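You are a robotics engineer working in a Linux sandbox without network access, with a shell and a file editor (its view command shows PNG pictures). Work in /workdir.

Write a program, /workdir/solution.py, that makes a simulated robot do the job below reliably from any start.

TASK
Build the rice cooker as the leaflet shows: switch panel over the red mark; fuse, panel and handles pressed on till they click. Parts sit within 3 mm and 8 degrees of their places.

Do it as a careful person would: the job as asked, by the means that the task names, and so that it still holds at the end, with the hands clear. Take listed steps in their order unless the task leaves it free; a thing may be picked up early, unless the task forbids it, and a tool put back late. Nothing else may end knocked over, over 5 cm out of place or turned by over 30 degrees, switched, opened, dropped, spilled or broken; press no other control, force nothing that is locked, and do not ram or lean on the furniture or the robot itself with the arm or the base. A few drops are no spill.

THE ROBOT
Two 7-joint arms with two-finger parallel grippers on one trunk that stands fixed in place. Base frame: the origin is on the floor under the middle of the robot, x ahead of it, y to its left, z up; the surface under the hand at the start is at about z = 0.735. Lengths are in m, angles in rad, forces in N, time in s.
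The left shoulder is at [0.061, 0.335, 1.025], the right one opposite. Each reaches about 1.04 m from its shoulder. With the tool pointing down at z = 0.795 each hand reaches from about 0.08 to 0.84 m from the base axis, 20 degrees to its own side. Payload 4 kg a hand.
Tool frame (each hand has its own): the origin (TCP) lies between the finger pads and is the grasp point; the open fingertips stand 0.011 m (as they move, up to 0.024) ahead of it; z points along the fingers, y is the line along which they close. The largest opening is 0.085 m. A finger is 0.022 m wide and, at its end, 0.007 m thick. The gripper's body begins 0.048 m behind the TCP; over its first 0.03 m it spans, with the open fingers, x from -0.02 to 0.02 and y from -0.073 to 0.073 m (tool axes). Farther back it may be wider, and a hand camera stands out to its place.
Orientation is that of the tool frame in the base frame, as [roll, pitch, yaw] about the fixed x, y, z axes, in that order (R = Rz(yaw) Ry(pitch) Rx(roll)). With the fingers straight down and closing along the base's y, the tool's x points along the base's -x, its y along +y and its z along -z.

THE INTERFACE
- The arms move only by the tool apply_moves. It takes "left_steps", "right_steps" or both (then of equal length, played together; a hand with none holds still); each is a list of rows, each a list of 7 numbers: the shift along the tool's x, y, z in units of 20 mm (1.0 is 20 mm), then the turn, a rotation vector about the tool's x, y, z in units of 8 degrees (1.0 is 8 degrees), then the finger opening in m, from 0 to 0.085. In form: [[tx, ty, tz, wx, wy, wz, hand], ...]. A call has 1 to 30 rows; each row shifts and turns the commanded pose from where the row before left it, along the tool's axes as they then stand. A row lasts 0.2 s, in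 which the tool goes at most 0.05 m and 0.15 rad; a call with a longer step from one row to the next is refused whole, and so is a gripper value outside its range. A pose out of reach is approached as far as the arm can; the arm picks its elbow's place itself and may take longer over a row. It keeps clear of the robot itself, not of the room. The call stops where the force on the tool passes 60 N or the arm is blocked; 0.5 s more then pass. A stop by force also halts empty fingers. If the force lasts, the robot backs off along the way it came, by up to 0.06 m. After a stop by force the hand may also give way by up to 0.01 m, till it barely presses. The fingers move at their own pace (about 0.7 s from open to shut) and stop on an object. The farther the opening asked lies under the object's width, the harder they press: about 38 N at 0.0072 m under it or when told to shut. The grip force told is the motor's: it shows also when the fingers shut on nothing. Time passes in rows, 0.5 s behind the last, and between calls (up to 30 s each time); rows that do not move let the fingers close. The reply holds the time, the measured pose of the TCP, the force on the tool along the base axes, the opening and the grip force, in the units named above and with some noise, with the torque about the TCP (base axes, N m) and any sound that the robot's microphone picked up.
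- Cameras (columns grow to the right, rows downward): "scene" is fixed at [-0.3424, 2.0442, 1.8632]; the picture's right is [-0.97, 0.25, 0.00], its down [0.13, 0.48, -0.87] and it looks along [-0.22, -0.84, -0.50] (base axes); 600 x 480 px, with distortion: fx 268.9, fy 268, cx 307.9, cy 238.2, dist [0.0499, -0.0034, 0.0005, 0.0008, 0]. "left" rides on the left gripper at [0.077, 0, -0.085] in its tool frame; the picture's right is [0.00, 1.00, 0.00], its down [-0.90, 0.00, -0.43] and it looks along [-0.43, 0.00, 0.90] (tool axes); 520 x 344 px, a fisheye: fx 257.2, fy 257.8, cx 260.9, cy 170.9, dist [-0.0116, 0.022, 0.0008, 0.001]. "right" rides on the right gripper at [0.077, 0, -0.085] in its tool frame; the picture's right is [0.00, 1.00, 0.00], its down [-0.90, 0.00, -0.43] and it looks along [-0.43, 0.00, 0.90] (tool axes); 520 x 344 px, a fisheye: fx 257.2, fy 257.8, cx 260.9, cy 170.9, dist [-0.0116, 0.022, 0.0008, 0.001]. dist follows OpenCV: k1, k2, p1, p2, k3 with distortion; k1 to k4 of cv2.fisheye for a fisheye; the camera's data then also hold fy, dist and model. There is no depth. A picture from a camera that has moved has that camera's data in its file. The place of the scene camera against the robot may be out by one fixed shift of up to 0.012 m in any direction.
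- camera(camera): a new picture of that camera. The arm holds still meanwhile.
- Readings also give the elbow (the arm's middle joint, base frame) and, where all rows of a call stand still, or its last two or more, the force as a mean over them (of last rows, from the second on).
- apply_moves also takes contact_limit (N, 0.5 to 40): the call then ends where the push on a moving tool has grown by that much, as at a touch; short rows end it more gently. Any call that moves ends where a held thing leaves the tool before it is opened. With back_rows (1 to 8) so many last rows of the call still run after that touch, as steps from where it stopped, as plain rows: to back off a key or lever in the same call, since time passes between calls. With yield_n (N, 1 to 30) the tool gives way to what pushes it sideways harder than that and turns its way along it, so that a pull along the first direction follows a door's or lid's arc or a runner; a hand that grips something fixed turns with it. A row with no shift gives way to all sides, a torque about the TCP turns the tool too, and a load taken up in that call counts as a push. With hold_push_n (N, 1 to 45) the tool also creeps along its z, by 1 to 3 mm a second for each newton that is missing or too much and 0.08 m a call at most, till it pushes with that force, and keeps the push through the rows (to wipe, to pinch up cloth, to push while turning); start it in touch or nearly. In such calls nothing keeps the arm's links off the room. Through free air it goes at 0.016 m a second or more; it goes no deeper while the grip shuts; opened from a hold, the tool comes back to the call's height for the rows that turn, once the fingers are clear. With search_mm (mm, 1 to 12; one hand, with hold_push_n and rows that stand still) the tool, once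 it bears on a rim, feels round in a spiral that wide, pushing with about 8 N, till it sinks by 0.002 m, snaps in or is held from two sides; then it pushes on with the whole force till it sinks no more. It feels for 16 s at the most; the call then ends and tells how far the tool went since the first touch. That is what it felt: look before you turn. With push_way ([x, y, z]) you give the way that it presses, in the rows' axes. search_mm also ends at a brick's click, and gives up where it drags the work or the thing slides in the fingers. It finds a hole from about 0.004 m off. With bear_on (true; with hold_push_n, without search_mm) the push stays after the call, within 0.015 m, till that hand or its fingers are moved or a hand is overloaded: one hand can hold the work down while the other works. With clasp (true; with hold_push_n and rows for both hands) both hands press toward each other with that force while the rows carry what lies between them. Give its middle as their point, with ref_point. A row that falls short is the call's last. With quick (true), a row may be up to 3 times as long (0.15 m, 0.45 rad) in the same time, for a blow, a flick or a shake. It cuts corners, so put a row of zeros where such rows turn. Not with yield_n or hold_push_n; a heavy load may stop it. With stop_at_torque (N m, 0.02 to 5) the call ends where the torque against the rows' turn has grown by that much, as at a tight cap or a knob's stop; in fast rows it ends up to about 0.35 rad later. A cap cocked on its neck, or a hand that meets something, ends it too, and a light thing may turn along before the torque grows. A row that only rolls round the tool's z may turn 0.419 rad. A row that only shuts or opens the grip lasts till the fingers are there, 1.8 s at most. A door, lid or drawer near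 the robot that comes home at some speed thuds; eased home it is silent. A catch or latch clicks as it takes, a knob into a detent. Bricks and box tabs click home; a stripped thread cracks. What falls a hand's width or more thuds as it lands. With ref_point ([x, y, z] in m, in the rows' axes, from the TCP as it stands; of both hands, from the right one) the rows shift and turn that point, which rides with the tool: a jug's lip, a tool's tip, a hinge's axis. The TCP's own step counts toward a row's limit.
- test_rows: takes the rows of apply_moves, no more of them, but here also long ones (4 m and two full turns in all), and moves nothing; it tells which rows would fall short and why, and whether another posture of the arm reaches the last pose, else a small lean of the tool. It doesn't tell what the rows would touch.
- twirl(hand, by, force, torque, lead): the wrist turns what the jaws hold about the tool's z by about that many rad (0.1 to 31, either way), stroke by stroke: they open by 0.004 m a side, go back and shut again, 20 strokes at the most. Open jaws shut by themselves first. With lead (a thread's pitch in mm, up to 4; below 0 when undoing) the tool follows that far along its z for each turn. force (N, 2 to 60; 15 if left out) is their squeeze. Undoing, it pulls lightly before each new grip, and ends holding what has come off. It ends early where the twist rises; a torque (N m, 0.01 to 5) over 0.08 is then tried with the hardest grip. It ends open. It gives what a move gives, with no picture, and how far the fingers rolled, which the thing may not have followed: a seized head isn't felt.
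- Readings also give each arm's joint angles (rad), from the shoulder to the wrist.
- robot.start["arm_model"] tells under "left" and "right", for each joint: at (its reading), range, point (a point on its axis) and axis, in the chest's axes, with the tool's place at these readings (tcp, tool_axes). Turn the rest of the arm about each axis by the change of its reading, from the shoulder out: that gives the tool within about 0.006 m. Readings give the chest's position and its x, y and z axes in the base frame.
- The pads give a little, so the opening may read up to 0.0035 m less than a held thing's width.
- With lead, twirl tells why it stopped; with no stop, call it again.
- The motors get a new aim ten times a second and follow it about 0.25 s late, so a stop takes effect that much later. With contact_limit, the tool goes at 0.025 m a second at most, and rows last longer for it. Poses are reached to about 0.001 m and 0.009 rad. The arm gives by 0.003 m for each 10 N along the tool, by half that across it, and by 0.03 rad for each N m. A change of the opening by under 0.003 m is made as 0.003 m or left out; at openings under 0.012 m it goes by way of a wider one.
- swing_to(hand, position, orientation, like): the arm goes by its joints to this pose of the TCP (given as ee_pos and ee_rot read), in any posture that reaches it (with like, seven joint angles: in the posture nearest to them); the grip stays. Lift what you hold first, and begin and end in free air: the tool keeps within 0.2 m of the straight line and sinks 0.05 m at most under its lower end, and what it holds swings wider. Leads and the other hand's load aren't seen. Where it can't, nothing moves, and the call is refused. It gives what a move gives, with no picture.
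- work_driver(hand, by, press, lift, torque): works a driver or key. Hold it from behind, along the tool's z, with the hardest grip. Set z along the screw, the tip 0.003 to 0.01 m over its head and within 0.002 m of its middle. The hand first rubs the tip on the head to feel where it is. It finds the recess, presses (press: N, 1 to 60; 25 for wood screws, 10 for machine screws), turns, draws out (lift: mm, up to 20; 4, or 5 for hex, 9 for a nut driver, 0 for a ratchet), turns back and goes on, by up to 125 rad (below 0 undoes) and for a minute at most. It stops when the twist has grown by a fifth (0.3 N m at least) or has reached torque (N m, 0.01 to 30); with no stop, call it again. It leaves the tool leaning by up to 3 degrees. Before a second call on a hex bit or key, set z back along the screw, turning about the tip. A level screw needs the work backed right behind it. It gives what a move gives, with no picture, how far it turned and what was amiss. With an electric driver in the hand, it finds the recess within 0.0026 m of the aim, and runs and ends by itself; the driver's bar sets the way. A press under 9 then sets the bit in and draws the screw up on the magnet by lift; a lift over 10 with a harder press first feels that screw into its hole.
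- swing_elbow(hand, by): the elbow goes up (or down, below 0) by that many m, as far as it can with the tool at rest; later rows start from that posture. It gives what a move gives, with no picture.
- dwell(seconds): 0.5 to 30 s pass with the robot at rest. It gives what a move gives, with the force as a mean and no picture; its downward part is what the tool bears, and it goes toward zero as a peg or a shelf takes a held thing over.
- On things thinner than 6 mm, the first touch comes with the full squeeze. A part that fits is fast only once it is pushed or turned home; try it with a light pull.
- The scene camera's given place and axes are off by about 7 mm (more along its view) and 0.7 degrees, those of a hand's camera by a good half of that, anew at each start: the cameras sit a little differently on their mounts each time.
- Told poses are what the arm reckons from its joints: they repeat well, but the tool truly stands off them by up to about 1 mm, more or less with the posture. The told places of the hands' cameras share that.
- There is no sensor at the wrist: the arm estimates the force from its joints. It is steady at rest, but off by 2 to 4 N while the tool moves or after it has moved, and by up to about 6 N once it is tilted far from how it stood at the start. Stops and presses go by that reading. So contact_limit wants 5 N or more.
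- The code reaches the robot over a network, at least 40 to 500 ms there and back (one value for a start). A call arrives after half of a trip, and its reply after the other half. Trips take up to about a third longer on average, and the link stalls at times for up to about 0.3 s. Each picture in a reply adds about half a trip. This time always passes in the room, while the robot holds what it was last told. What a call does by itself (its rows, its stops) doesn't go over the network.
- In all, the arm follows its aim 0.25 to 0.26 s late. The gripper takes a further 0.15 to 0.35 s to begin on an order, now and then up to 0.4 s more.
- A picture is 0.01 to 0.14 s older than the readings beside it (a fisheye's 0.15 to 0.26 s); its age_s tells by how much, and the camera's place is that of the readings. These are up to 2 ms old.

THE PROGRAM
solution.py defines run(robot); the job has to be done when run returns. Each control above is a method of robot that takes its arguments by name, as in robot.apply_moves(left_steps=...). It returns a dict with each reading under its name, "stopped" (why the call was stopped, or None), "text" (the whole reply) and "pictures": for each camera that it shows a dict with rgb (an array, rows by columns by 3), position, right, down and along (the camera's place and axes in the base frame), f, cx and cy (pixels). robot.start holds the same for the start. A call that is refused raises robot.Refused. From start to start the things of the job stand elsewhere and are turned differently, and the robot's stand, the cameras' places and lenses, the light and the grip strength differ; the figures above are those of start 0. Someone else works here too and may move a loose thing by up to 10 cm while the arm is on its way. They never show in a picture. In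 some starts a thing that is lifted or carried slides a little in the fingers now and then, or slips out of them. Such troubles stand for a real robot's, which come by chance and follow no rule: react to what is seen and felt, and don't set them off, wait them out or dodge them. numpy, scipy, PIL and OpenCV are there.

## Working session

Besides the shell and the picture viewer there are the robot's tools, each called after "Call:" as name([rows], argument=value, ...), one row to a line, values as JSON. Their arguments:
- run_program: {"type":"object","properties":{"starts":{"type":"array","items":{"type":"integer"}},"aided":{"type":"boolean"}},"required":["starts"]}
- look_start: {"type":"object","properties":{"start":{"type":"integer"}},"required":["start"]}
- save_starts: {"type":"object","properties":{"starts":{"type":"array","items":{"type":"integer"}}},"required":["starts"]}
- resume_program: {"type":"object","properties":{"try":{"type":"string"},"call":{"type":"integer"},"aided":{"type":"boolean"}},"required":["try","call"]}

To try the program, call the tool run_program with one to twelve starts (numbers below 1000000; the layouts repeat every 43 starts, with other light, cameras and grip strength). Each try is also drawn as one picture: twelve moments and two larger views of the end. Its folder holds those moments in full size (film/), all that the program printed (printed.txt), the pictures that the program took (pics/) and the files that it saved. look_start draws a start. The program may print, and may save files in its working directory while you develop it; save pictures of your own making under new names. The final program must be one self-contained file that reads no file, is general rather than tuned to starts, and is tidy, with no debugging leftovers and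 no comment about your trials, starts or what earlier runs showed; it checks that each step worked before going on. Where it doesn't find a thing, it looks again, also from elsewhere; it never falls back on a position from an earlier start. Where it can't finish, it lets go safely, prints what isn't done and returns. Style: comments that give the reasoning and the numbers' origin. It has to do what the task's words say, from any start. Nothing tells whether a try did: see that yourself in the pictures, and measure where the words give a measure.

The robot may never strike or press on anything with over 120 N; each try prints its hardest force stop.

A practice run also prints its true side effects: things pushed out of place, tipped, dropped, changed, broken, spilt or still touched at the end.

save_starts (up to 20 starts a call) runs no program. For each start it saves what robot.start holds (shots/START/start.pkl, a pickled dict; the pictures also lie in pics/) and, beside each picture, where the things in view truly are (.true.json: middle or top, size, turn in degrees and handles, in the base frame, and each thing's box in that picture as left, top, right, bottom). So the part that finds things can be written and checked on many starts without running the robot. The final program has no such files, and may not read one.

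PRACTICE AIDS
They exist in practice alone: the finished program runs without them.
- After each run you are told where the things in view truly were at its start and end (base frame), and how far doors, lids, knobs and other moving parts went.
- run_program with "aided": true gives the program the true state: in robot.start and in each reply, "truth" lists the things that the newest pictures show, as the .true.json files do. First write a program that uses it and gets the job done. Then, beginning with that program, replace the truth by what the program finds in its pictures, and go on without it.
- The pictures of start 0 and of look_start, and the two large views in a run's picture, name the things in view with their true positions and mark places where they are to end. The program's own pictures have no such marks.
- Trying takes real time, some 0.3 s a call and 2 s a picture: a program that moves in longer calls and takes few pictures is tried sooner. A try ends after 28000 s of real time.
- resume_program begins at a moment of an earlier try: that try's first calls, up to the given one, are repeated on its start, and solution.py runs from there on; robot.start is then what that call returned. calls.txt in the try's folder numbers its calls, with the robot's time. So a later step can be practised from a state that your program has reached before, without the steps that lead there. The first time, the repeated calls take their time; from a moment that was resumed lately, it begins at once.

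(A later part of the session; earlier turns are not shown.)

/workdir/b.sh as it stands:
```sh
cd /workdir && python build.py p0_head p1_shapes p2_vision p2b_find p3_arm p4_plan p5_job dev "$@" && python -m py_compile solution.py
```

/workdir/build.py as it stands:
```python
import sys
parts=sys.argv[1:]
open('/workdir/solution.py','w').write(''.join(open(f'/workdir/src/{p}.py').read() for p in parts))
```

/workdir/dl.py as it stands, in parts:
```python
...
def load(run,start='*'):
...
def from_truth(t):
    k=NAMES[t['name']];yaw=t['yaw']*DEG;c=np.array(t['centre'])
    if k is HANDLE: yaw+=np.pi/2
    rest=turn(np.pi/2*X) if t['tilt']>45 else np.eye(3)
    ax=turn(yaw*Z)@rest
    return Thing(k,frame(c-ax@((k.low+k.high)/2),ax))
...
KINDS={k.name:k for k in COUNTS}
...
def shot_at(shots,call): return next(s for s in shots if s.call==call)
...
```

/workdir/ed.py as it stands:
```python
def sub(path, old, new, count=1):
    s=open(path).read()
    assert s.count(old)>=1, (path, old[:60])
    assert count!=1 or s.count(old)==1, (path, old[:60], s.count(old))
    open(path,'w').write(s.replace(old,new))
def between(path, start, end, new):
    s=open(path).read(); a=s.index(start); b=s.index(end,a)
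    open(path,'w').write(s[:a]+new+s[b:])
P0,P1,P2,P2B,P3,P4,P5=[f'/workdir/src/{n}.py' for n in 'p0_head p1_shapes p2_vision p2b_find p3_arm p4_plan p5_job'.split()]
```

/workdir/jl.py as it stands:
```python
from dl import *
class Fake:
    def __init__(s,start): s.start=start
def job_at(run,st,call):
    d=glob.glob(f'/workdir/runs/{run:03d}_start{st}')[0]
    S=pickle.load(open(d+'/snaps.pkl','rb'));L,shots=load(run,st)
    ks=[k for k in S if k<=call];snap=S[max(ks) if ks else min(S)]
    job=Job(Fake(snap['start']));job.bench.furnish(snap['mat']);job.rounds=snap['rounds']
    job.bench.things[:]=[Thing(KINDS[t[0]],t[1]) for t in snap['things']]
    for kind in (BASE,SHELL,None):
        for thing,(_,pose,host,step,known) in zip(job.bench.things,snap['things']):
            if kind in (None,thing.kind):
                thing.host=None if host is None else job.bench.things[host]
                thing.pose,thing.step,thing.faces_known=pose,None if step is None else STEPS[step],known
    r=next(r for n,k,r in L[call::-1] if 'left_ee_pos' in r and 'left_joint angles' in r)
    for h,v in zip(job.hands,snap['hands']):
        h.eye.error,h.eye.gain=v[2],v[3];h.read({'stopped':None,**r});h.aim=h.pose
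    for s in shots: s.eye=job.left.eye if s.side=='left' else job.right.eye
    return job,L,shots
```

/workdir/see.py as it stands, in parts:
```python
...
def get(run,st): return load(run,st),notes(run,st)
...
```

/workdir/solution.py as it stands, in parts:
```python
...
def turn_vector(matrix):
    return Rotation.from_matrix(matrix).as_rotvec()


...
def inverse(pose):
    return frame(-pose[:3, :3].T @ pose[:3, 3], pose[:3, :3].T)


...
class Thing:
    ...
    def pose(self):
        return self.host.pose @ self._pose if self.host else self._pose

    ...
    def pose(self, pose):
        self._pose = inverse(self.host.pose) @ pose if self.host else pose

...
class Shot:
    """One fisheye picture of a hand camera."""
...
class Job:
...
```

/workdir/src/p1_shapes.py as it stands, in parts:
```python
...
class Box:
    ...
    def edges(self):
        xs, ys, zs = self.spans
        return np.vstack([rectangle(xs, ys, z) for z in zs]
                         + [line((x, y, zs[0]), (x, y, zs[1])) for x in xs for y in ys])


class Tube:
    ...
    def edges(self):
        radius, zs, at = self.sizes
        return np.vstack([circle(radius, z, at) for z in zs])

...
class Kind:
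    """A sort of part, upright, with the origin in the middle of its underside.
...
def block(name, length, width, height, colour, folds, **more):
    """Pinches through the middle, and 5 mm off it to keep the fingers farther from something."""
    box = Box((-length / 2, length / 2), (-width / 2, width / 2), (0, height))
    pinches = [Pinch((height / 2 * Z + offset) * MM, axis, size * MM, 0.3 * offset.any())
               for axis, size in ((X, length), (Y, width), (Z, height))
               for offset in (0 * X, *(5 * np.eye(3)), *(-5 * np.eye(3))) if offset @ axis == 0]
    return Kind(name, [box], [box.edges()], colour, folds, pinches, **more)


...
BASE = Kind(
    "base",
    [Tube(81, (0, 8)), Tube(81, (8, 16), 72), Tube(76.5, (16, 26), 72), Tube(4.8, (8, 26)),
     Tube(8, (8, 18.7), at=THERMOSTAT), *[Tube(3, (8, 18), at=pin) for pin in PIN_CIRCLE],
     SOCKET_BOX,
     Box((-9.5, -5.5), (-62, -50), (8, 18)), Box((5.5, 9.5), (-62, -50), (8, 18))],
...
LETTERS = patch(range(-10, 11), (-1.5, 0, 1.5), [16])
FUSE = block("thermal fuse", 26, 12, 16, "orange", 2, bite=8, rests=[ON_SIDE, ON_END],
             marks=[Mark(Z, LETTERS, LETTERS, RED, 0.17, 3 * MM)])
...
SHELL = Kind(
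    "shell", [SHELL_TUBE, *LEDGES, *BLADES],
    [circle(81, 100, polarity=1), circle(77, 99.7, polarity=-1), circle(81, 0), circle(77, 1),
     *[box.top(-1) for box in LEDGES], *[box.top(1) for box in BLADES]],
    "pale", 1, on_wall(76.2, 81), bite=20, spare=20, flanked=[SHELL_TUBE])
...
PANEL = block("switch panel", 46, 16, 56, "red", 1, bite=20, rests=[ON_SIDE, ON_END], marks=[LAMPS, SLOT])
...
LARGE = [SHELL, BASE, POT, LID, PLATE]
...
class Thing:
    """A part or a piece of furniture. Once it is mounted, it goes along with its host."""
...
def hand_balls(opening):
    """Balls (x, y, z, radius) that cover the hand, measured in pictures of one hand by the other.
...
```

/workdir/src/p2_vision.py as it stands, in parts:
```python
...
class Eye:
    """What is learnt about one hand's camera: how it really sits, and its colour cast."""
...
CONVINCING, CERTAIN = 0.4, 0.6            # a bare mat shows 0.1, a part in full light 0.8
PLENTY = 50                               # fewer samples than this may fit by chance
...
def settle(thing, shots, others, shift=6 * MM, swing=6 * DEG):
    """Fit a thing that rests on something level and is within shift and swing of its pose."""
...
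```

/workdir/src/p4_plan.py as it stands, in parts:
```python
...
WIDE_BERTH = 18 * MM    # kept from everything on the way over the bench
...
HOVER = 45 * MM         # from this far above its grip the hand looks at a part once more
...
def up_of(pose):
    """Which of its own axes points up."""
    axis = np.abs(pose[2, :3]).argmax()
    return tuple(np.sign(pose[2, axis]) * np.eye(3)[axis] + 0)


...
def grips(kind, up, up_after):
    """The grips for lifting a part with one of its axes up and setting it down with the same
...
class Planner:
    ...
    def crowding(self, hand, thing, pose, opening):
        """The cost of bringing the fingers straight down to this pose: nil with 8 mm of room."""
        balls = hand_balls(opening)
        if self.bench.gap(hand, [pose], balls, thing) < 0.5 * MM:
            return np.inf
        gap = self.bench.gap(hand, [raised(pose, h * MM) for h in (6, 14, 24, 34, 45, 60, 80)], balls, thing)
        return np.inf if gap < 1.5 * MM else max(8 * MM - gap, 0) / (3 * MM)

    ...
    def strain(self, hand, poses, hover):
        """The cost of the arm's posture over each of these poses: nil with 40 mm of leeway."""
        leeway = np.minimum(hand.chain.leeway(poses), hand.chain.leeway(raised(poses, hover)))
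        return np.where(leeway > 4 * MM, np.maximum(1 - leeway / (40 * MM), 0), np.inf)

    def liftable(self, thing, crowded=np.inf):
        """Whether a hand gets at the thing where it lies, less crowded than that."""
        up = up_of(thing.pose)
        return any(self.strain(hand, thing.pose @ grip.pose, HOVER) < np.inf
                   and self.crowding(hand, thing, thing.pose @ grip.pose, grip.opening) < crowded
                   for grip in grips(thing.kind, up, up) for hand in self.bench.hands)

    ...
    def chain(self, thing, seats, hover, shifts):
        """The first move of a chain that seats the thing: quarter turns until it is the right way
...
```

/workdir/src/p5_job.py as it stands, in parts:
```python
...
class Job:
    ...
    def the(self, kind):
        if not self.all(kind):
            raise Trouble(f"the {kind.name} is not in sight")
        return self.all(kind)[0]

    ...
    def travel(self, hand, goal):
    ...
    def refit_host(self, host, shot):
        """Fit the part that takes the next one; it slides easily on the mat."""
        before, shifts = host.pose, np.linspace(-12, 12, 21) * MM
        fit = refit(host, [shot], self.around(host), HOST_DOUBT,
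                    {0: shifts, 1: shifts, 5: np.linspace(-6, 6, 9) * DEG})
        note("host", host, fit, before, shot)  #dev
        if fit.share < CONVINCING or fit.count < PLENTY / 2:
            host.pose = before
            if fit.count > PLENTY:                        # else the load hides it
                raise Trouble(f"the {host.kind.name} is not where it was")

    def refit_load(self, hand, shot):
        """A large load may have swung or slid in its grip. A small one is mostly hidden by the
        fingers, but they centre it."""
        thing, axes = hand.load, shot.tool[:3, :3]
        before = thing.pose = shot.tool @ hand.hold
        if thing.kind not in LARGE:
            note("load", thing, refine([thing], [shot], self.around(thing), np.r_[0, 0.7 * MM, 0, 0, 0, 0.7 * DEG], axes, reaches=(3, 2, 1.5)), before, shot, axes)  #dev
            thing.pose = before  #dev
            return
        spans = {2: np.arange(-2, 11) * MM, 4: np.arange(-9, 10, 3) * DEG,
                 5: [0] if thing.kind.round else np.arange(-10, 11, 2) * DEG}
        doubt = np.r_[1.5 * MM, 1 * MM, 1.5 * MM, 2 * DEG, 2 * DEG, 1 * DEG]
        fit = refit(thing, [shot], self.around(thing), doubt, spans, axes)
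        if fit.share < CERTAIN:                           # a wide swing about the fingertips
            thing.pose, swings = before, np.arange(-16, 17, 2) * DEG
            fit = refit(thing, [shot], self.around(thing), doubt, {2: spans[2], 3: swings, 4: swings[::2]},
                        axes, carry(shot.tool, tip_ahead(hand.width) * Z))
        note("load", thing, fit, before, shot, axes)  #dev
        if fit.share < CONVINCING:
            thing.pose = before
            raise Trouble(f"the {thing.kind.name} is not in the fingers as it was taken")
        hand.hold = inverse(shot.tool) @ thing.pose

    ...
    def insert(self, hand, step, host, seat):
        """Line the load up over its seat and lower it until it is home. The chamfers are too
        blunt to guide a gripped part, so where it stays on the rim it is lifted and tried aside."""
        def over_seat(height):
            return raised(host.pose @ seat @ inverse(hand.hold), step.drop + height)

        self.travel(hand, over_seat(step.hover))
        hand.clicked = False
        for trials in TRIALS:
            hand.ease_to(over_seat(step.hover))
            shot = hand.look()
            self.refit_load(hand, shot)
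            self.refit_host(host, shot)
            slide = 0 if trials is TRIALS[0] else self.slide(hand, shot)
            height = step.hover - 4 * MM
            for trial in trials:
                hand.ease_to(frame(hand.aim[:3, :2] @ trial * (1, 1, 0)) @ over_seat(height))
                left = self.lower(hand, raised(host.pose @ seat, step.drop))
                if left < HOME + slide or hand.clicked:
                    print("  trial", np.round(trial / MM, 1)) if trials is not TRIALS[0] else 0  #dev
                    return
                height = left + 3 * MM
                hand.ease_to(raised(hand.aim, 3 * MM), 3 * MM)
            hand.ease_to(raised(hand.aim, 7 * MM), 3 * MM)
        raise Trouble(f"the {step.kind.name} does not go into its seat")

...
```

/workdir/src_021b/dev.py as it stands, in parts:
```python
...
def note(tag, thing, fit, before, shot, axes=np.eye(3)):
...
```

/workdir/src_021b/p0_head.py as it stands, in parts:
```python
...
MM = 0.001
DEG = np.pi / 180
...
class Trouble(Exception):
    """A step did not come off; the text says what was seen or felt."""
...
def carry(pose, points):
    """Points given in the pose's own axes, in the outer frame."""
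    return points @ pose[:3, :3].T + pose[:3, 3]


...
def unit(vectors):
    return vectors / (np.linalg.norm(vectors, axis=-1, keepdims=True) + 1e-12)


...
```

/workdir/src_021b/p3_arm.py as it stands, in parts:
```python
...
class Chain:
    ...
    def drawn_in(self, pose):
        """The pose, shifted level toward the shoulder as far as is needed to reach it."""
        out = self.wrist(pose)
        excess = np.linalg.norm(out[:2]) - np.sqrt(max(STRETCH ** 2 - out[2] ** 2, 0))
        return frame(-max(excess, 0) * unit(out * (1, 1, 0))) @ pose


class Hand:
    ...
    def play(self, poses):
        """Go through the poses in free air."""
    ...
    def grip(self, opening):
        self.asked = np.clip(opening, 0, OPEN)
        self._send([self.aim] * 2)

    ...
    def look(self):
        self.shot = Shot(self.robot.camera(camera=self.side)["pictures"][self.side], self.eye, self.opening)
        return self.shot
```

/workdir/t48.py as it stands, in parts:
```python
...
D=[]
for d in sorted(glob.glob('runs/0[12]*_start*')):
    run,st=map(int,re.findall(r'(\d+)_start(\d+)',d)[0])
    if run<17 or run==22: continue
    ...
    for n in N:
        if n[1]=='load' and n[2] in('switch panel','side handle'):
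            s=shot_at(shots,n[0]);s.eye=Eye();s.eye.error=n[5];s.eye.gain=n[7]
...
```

```bash
cd /workdir && cat > t51.py <<'E'
from see import *
import re
D=[]
for d in sorted(glob.glob('runs/0[12]*_start*')):
    run,st=map(int,re.findall(r'(\d+)_start(\d+)',d)[0])
    if run<20 or run==22: continue
    (L,shots),N=get(run,st)
    for n in N:
        if n[1]=='loose' and n[2] in('switch panel','side handle','thermal fuse'):
            s=shot_at(shots,n[0]);s.eye=Eye();s.eye.error=n[5];s.eye.gain=n[7]
            tr=[t for t in L[n[0]][2].get('truth') or [] if t['name']==n[2]]
            if not tr or s.side!='right' or n[8][0]<.5: continue
            k=KINDS[n[2]];t=min(tr,key=lambda t:np.linalg.norm(t['centre']-carry(n[3],k.middle)))
            O=[Thing(KINDS[a],p) for a,p in n[6]]
            row=[]
            for i in (0,.3):
                lo,hi=k.low/MM+i,k.high/MM-i
                k.edges=Box(*zip(lo,hi)).edges()
                th=Thing(k,n[3]);f=settle(th,[s],O,2*MM,2*DEG)
                out=unit((th.middle-s.place)*(1,1,0))
                e=(t['centre']-th.middle)/MM
                row+=[f.share,e@out,e@np.cross(Z,out)]
            D.append((n[2],row))
    get.cache_clear()
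for name in('switch panel','side handle','thermal fuse'):
    a=np.array([r for n,r in D if n==name]);a=a[np.abs(a[:,1:3]).max(1)<4]
    print(name,len(a),a.mean(0).round(2),a.std(0).round(2))
E
python t51.py
```

```text
switch panel 148 [ 0.87 -0.04  0.05  0.96  0.1   0.03] [0.11 0.6  0.54 0.06 0.61 0.5 ]
side handle 88 [ 0.91 -0.29 -0.02  0.91 -0.18 -0.04] [0.08 0.52 0.5  0.09 0.55 0.49]
thermal fuse 159 [ 0.89  0.13 -0.01  0.96  0.12 -0.  ] [0.09 0.84 0.52 0.06 0.78 0.54]
```

```bash
cd /workdir && cp -r src src_025b && cat > e8.py <<'E'
from ed import *
sub(P1,'''    """Pinches through the middle, and 5 mm off it to keep the fingers farther from something."""
    box = Box((-length / 2, length / 2), (-width / 2, width / 2), (0, height))
''','''    """Pinches through the middle, and 5 mm off it to keep the fingers farther from something.
    The edges are rounded, so they show 0.3 mm within the box."""
    box = Box((-length / 2, length / 2), (-width / 2, width / 2), (0, height))
    seen = Box(*np.add(box.spans, (0.3, -0.3)))
''')
sub(P1,"return Kind(name, [box], [box.edges()], colour","return Kind(name, [box], [seen.edges()], colour")
sub(P5,'''        """A large load may have swung or slid in its grip. A small one is mostly hidden by the
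        fingers, but they centre it."""''','''        """A large or long load may have swung or slid in its grip. A small one is mostly hidden
        by the fingers, but they centre it."""''')
sub(P5,"        if thing.kind not in LARGE:\n            note(\"load\"","        if thing.kind not in LARGE + [PANEL]:\n            note(\"load\"")
sub(P5,'''        self.travel(hand, over_seat(step.hover))
        hand.clicked = False
''','''        if step.kind is PANEL:      # it comes down 3 mm from the wall: if swung, its foot would catch the rim
            self.travel(hand, hand.chain.drawn_in(over_seat(SHELL.high[2] + WIDE_BERTH)))
            hand.play([hand.aim] * 2)
            self.refit_load(hand, hand.look())
        self.travel(hand, over_seat(step.hover))
        hand.clicked = False
''')
E
python e8.py && sh b.sh && sed -n '/def refit_load/,/def slide/p' src/p5_job.py
```

```text
    def refit_load(self, hand, shot):
        """A large or long load may have swung or slid in its grip. A small one is mostly hidden
        by the fingers, but they centre it."""
        thing, axes = hand.load, shot.tool[:3, :3]
        before = thing.pose = shot.tool @ hand.hold
        if thing.kind not in LARGE + [PANEL]:
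            note("load", thing, refine([thing], [shot], self.around(thing), np.r_[0, 0.7 * MM, 0, 0, 0, 0.7 * DEG], axes, reaches=(3, 2, 1.5)), before, shot, axes)  #dev
            thing.pose = before  #dev
            return
        spans = {2: np.arange(-2, 11) * MM, 4: np.arange(-9, 10, 3) * DEG,
                 5: [0] if thing.kind.round else np.arange(-10, 11, 2) * DEG}
        doubt = np.r_[1.5 * MM, 1 * MM, 1.5 * MM, 2 * DEG, 2 * DEG, 1 * DEG]
        fit = refit(thing, [shot], self.around(thing), doubt, spans, axes)
        if fit.share < CERTAIN:                           # a wide swing about the fingertips
            thing.pose, swings = before, np.arange(-16, 17, 2) * DEG
            fit = refit(thing, [shot], self.around(thing), doubt, {2: spans[2], 3: swings, 4: swings[::2]},
                        axes, carry(shot.tool, tip_ahead(hand.width) * Z))
        note("load", thing, fit, before, shot, axes)  #dev
        if fit.share < CONVINCING:
            thing.pose = before
            raise Trouble(f"the {thing.kind.name} is not in the fingers as it was taken")
        hand.hold = inverse(shot.tool) @ thing.pose

    def slide(self, hand, shot):
```

```bash
cd /workdir && cat > t52.py <<'E'
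from see import *
import types
D=pickle.load(open('loads.pkl','rb'))
import solution as S
S.note=lambda *a,**k: globals().__setitem__('FIT',a[2])
res=[]
for run,st,call,nm,pic,err,gain,before,others,t,op in D:
    if nm!='switch panel': continue
    eye=Eye();eye.error,eye.gain=err,gain
    s=Shot(pic,eye,op);th=Thing(KINDS[nm],before);O=[Thing(KINDS[a],p) for a,p in others]
    axes=s.tool[:3,:3]
    hand=types.SimpleNamespace(load=th,hold=inverse(s.tool)@before,width=op)
    job=types.SimpleNamespace(around=lambda x:O)
    try: Job.refit_load(job,hand,s);bad=''
    except Trouble: bad='TROUBLE'
    e0=(t['centre']-carry(before,th.kind.middle))@axes/MM;e1=(t['centre']-th.middle)@axes/MM
    r=turn_vector(th.pose[:3,:3]@before[:3,:3].T)@axes/DEG
    if bad or np.abs(r).max()>3 or np.abs(e1).max()>3 or FIT.count<50 or FIT.share<.65: print(run,st,call,f"{FIT.share:.2f}/{FIT.count}",e0.round(1),e1.round(1),r.round(1),t['tilt'],bad)
E
python t52.py
```

```text
Traceback (most recent call last):
  File "/workdir/t52.py", line 14, in <module>
    try: Job.refit_load(job,hand,s);bad=''
         ~~~~~~~~~~~~~~^^^^^^^^^^^^
  File "/workdir/src/p5_job.py", line 302, in refit_load
    note("load", thing, fit, before, shot, axes)  #dev
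    ^^^^
NameError: name 'note' is not defined. Did you mean: 'None'?
```

```bash
cd /workdir && cat lib.py | head -20; sed -i 's/^import solution as S/import lib as S/' t52.py; python t52.py
```

```text
import os
for _p in ['p0_head','p1_shapes','p2_vision','p2b_find','p3_arm','p4_plan','p5_job']:
    _f=f'/workdir/src/{_p}.py'
    if os.path.exists(_f): exec(compile(open(_f).read(),_f,'exec'))
17 5 457 0.93/44 [ 2.6 -0.4 -1.7] [ 2.7 -0.4 -1.6] [ 0.   0.4 -0. ] 1 
17 6 416 0.67/3 [ 0.4  0.6 -0.2] [ 0.5 -0.3  0.4] [-0.  -0.2 -0.1] 90 
17 6 468 0.92/25 [ 0.  -1.1  4.3] [-1.3 -1.6  3. ] [ 0.5 -0.9 -0. ] 1 
17 6 473 0.65/48 [-1.6 -0.5 -5.2] [-1.4 -0.4 -3.9] [ 0.1 -2.4 -0. ] 14 
17 6 478 0.76/45 [-0.7 -0.3 -4.6] [-0.6 -0.2 -3.8] [ 0.1 -0.9  0. ] 13 
17 6 520 0.73/44 [ 0.7 -0.9 -0.1] [ 0.4 -1.1  0.7] [-0.7 -0.1  0.2] 0 
18 13 537 1.00/27 [ 0.7 -0.6  3.2] [-0.7 -1.3  1.2] [ 0.2 -0.9  0.2] 1 
18 13 542 0.78/54 [ 0.2 -0.7  3.1] [-2.7 -0.4 -3.2] [-0.1 12.9  0.1] 1 
18 4 473 0.98/43 [-0.4  1.1  0.1] [-0.2  0.6  0.7] [-0.1  0.3  0.2] 0 
19 11 592 0.98/49 [-1.7  1.9  0.7] [-1.   1.2  0. ] [-0.3  0.7  0.4] 0 
19 12 464 0.84/49 [0.1 0.  0.6] [0.7 0.5 0. ] [-0.1 -0.5 -0.2] 0 
19 13 119 1.00/46 [ 0.2 -2.1  0.7] [-0.6 -2.2  0.7] [ 0.3  0.7 -0.2] 90 
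19 13 124 0.85/47 [ 1.9 -1.3  0.4] [ 1.4 -1.4  0.5] [ 1.1  0.7 -0.5] 90 
19 9 538 0.90/48 [0.6 0.7 0. ] [ 1.   0.9 -1.2] [-0.2 -0.4 -0.2] 0 
20 13 150 0.86/94 [4.5 1.6 6.8] [1.4 1.9 0.6] [ 1.7 -5.2 -0.7] 92 
20 13 155 0.98/94 [3.  1.1 6.7] [-0.   1.5  1. ] [ 1.6 -5.8 -0.8] 92 
20 14 411 0.78/72 [-2.1 -0.1 -0.1] [-1.7  0.   0.5] [ 0.3 -3.4  0. ] 90 
20 14 414 0.72/72 [-2.3 -0.2  0.3] [-1.8 -0.   0.9] [ 0.1 -3.1  0.1] 90 
20 48 395 0.67/70 [-0.5 -0.1 -0.6] [-0.4 -0.1 -0.1] [-0.3 -3.2 -0.1] 90 
20 49 385 1.00/7 [-0.1  0.6  0. ] [-0.1  0.5  0.1] [-0.1 -0.3 -0.2] 90 
21 50 399 0.68/74 [-0.1  0.1 -0.3] [-0.2  0.2 -0.4] [-0.6 -3.2  0.1] 90 
23 50 418 0.66/74 [-0.4 -0.4  0.6] [-0.6 -0.3  0.4] [-1.  -3.9  0.4] 90 
24 86 592 0.98/94 [ 0.1 -0.4 -0.1] [ 0.9 -0.2 -1.7] [ 0.6  4.3 -0.1] 90 
24 86 596 0.93/94 [-0.5 -1.4 -0.7] [ 1.1 -1.4 -3.1] [ 1.   4.7 -0.2] 1 
24 89 472 0.82/94 [ 3.  -0.9  4.7] [ 0.8 -0.7 -1.6] [0.1 3.5 0.1] 1 
24 89 478 0.84/94 [ 2.4 -0.4  4.9] [ 0.2 -0.3 -1.4] [0.2 3.4 0. ] 1 
24 92 674 0.79/42 [ 0.5 -0.5  0.3] [-0.8 -0.7 -0.2] [-0.1 -0.   0.3] 90 
24 92 679 0.74/70 [ 0.3 -0.2 -0.6] [-0.  -0.1 -0.2] [-0.1 -3.2  0.2] 90 
25 89 523 0.26/94 [  6.3   0.5 -23.5] [  6.3   0.5 -23.5] [-0.  0.  0.] 84 TROUBLE
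25 89 529 0.28/94 [  6.1  -0.2 -23.4] [  6.1  -0.2 -23.4] [-0.  0.  0.] 84 TROUBLE
25 99 117 0.84/43 [ 0.1 -0.5  0.4] [ 0.4 -0.5 -0.2] [-0.4  0.3  0.1] 90 
25 99 122 0.98/44 [ 0.5 -0.6  0.2] [ 0.2 -0.4 -0.9] [ 0.7 -0.4 -0.3] 90 
```

```bash
cd /workdir && cat > e9.py <<'E'
from ed import *
sub(P5,'''        if fit.share < CONVINCING:
            thing.pose = before
            raise Trouble(f"the {thing.kind.name} is not in the fingers as it was taken")
        hand.hold = inverse(shot.tool) @ thing.pose
''','''        if fit.share < CONVINCING or fit.count < PLENTY / 2:
            thing.pose = before
            if fit.count >= PLENTY / 2:                   # else the fingers hide it
                raise Trouble(f"the {thing.kind.name} is not in the fingers as it was taken")
        hand.hold = inverse(shot.tool) @ thing.pose
''')
E
python e9.py && sh b.sh && cat > t53.py <<'E'
from jl import *
job,L,shots=job_at(25,99,260)
print([ (t.kind.name,np.round(t.middle/MM)) for t in job.bench.things if t.host or t.kind is BASE])
for i in range(len(L)-1,0,-1):
    tr=[t for t in L[i][2].get('truth') or [] if t['name']=='thermal fuse']
    if tr: print(tr[0]);break
f=job.the(FUSE);f.pose=from_truth(tr[0]).pose
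print(job.planner.liftable(f))
up=up_of(f.pose)
for g in grips(FUSE,up,up):
    for h in job.hands[1:]:
        p=f.pose@g.pose
        gap=job.bench.gap(h,[p],hand_balls(g.opening),f)
        if gap>-2*MM: print(round(g.width/MM),round(g.cost,2),round(gap/MM,1),job.planner.crowding(h,f,p,g.opening),job.planner.strain(h,p,HOVER))
E
python t53.py | head -50
```

```text
[('base', array([ 653., -105.,  748.])), ('ceramic post', array([ 695., -104.,  754.])), ('ceramic post', array([632., -68., 754.])), ('ceramic post', array([ 632., -141.,  754.]))]
{'name': 'thermal fuse', 'centre': [0.61, -0.13, 0.751], 'size': [0.026, 0.012, 0.016], 'yaw': 13.0, 'tilt': 180, 'foot_top_z': [0.743, 0.759]}
False
26 0.0 -1.2 inf 0.0
26 0.35 -1.6 inf 0.0
26 0.35 -1.6 inf 0.0
26 0.7 -1.9 inf 0.0
26 1.05 -1.6 inf 0.0
26 0.0 -1.2 inf 0.0
26 0.35 -1.6 inf 0.0
26 0.35 -1.6 inf 0.0
26 0.7 -1.9 inf 0.0
26 1.05 -1.6 inf 0.0
26 0.65 -1.3 inf 0.0
26 1.0 -1.4 inf 0.0
26 1.35 -1.4 inf 0.0
26 1.7 -1.9 inf 0.0
26 1.7 -1.3 inf 0.0
26 0.65 -1.3 inf 0.0
26 1.0 -1.4 inf 0.0
26 1.35 -1.4 inf 0.0
26 1.7 -1.3 inf 0.0
26 1.7 -1.9 inf 0.0
26 0.3 -1.3 inf 0.0
26 0.65 -1.3 inf 0.0
26 0.65 -1.3 inf 0.0
26 1.0 -1.5 inf 0.0
26 1.0 -1.9 inf 0.0
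26 1.35 -1.6 inf 0.0
26 1.35 -1.9 inf 0.0
26 1.7 -1.9 inf 0.0
26 0.3 -1.3 inf 0.0
26 0.65 -1.3 inf 0.0
26 0.65 -1.3 inf 0.0
26 1.0 -1.9 inf 0.0
26 1.0 -1.5 inf 0.0
26 1.35 -1.9 inf 0.0
26 1.35 -1.6 inf 0.0
26 1.7 -1.9 inf 0.0
16 0.0 -1.9 inf 0.0
16 0.35 -1.8 inf 0.0
16 0.35 -0.8 inf 0.0
16 0.7 -1.8 inf 0.41371700134414846
16 0.7 -1.6 inf 0.0
16 1.05 -1.6 inf inf
16 1.05 -1.9 inf 0.5638085626792624
16 1.4 -1.6 inf inf
16 1.4 -1.2 inf inf
16 0.0 -1.9 inf 0.0
16 0.35 -0.8 inf 0.0
```

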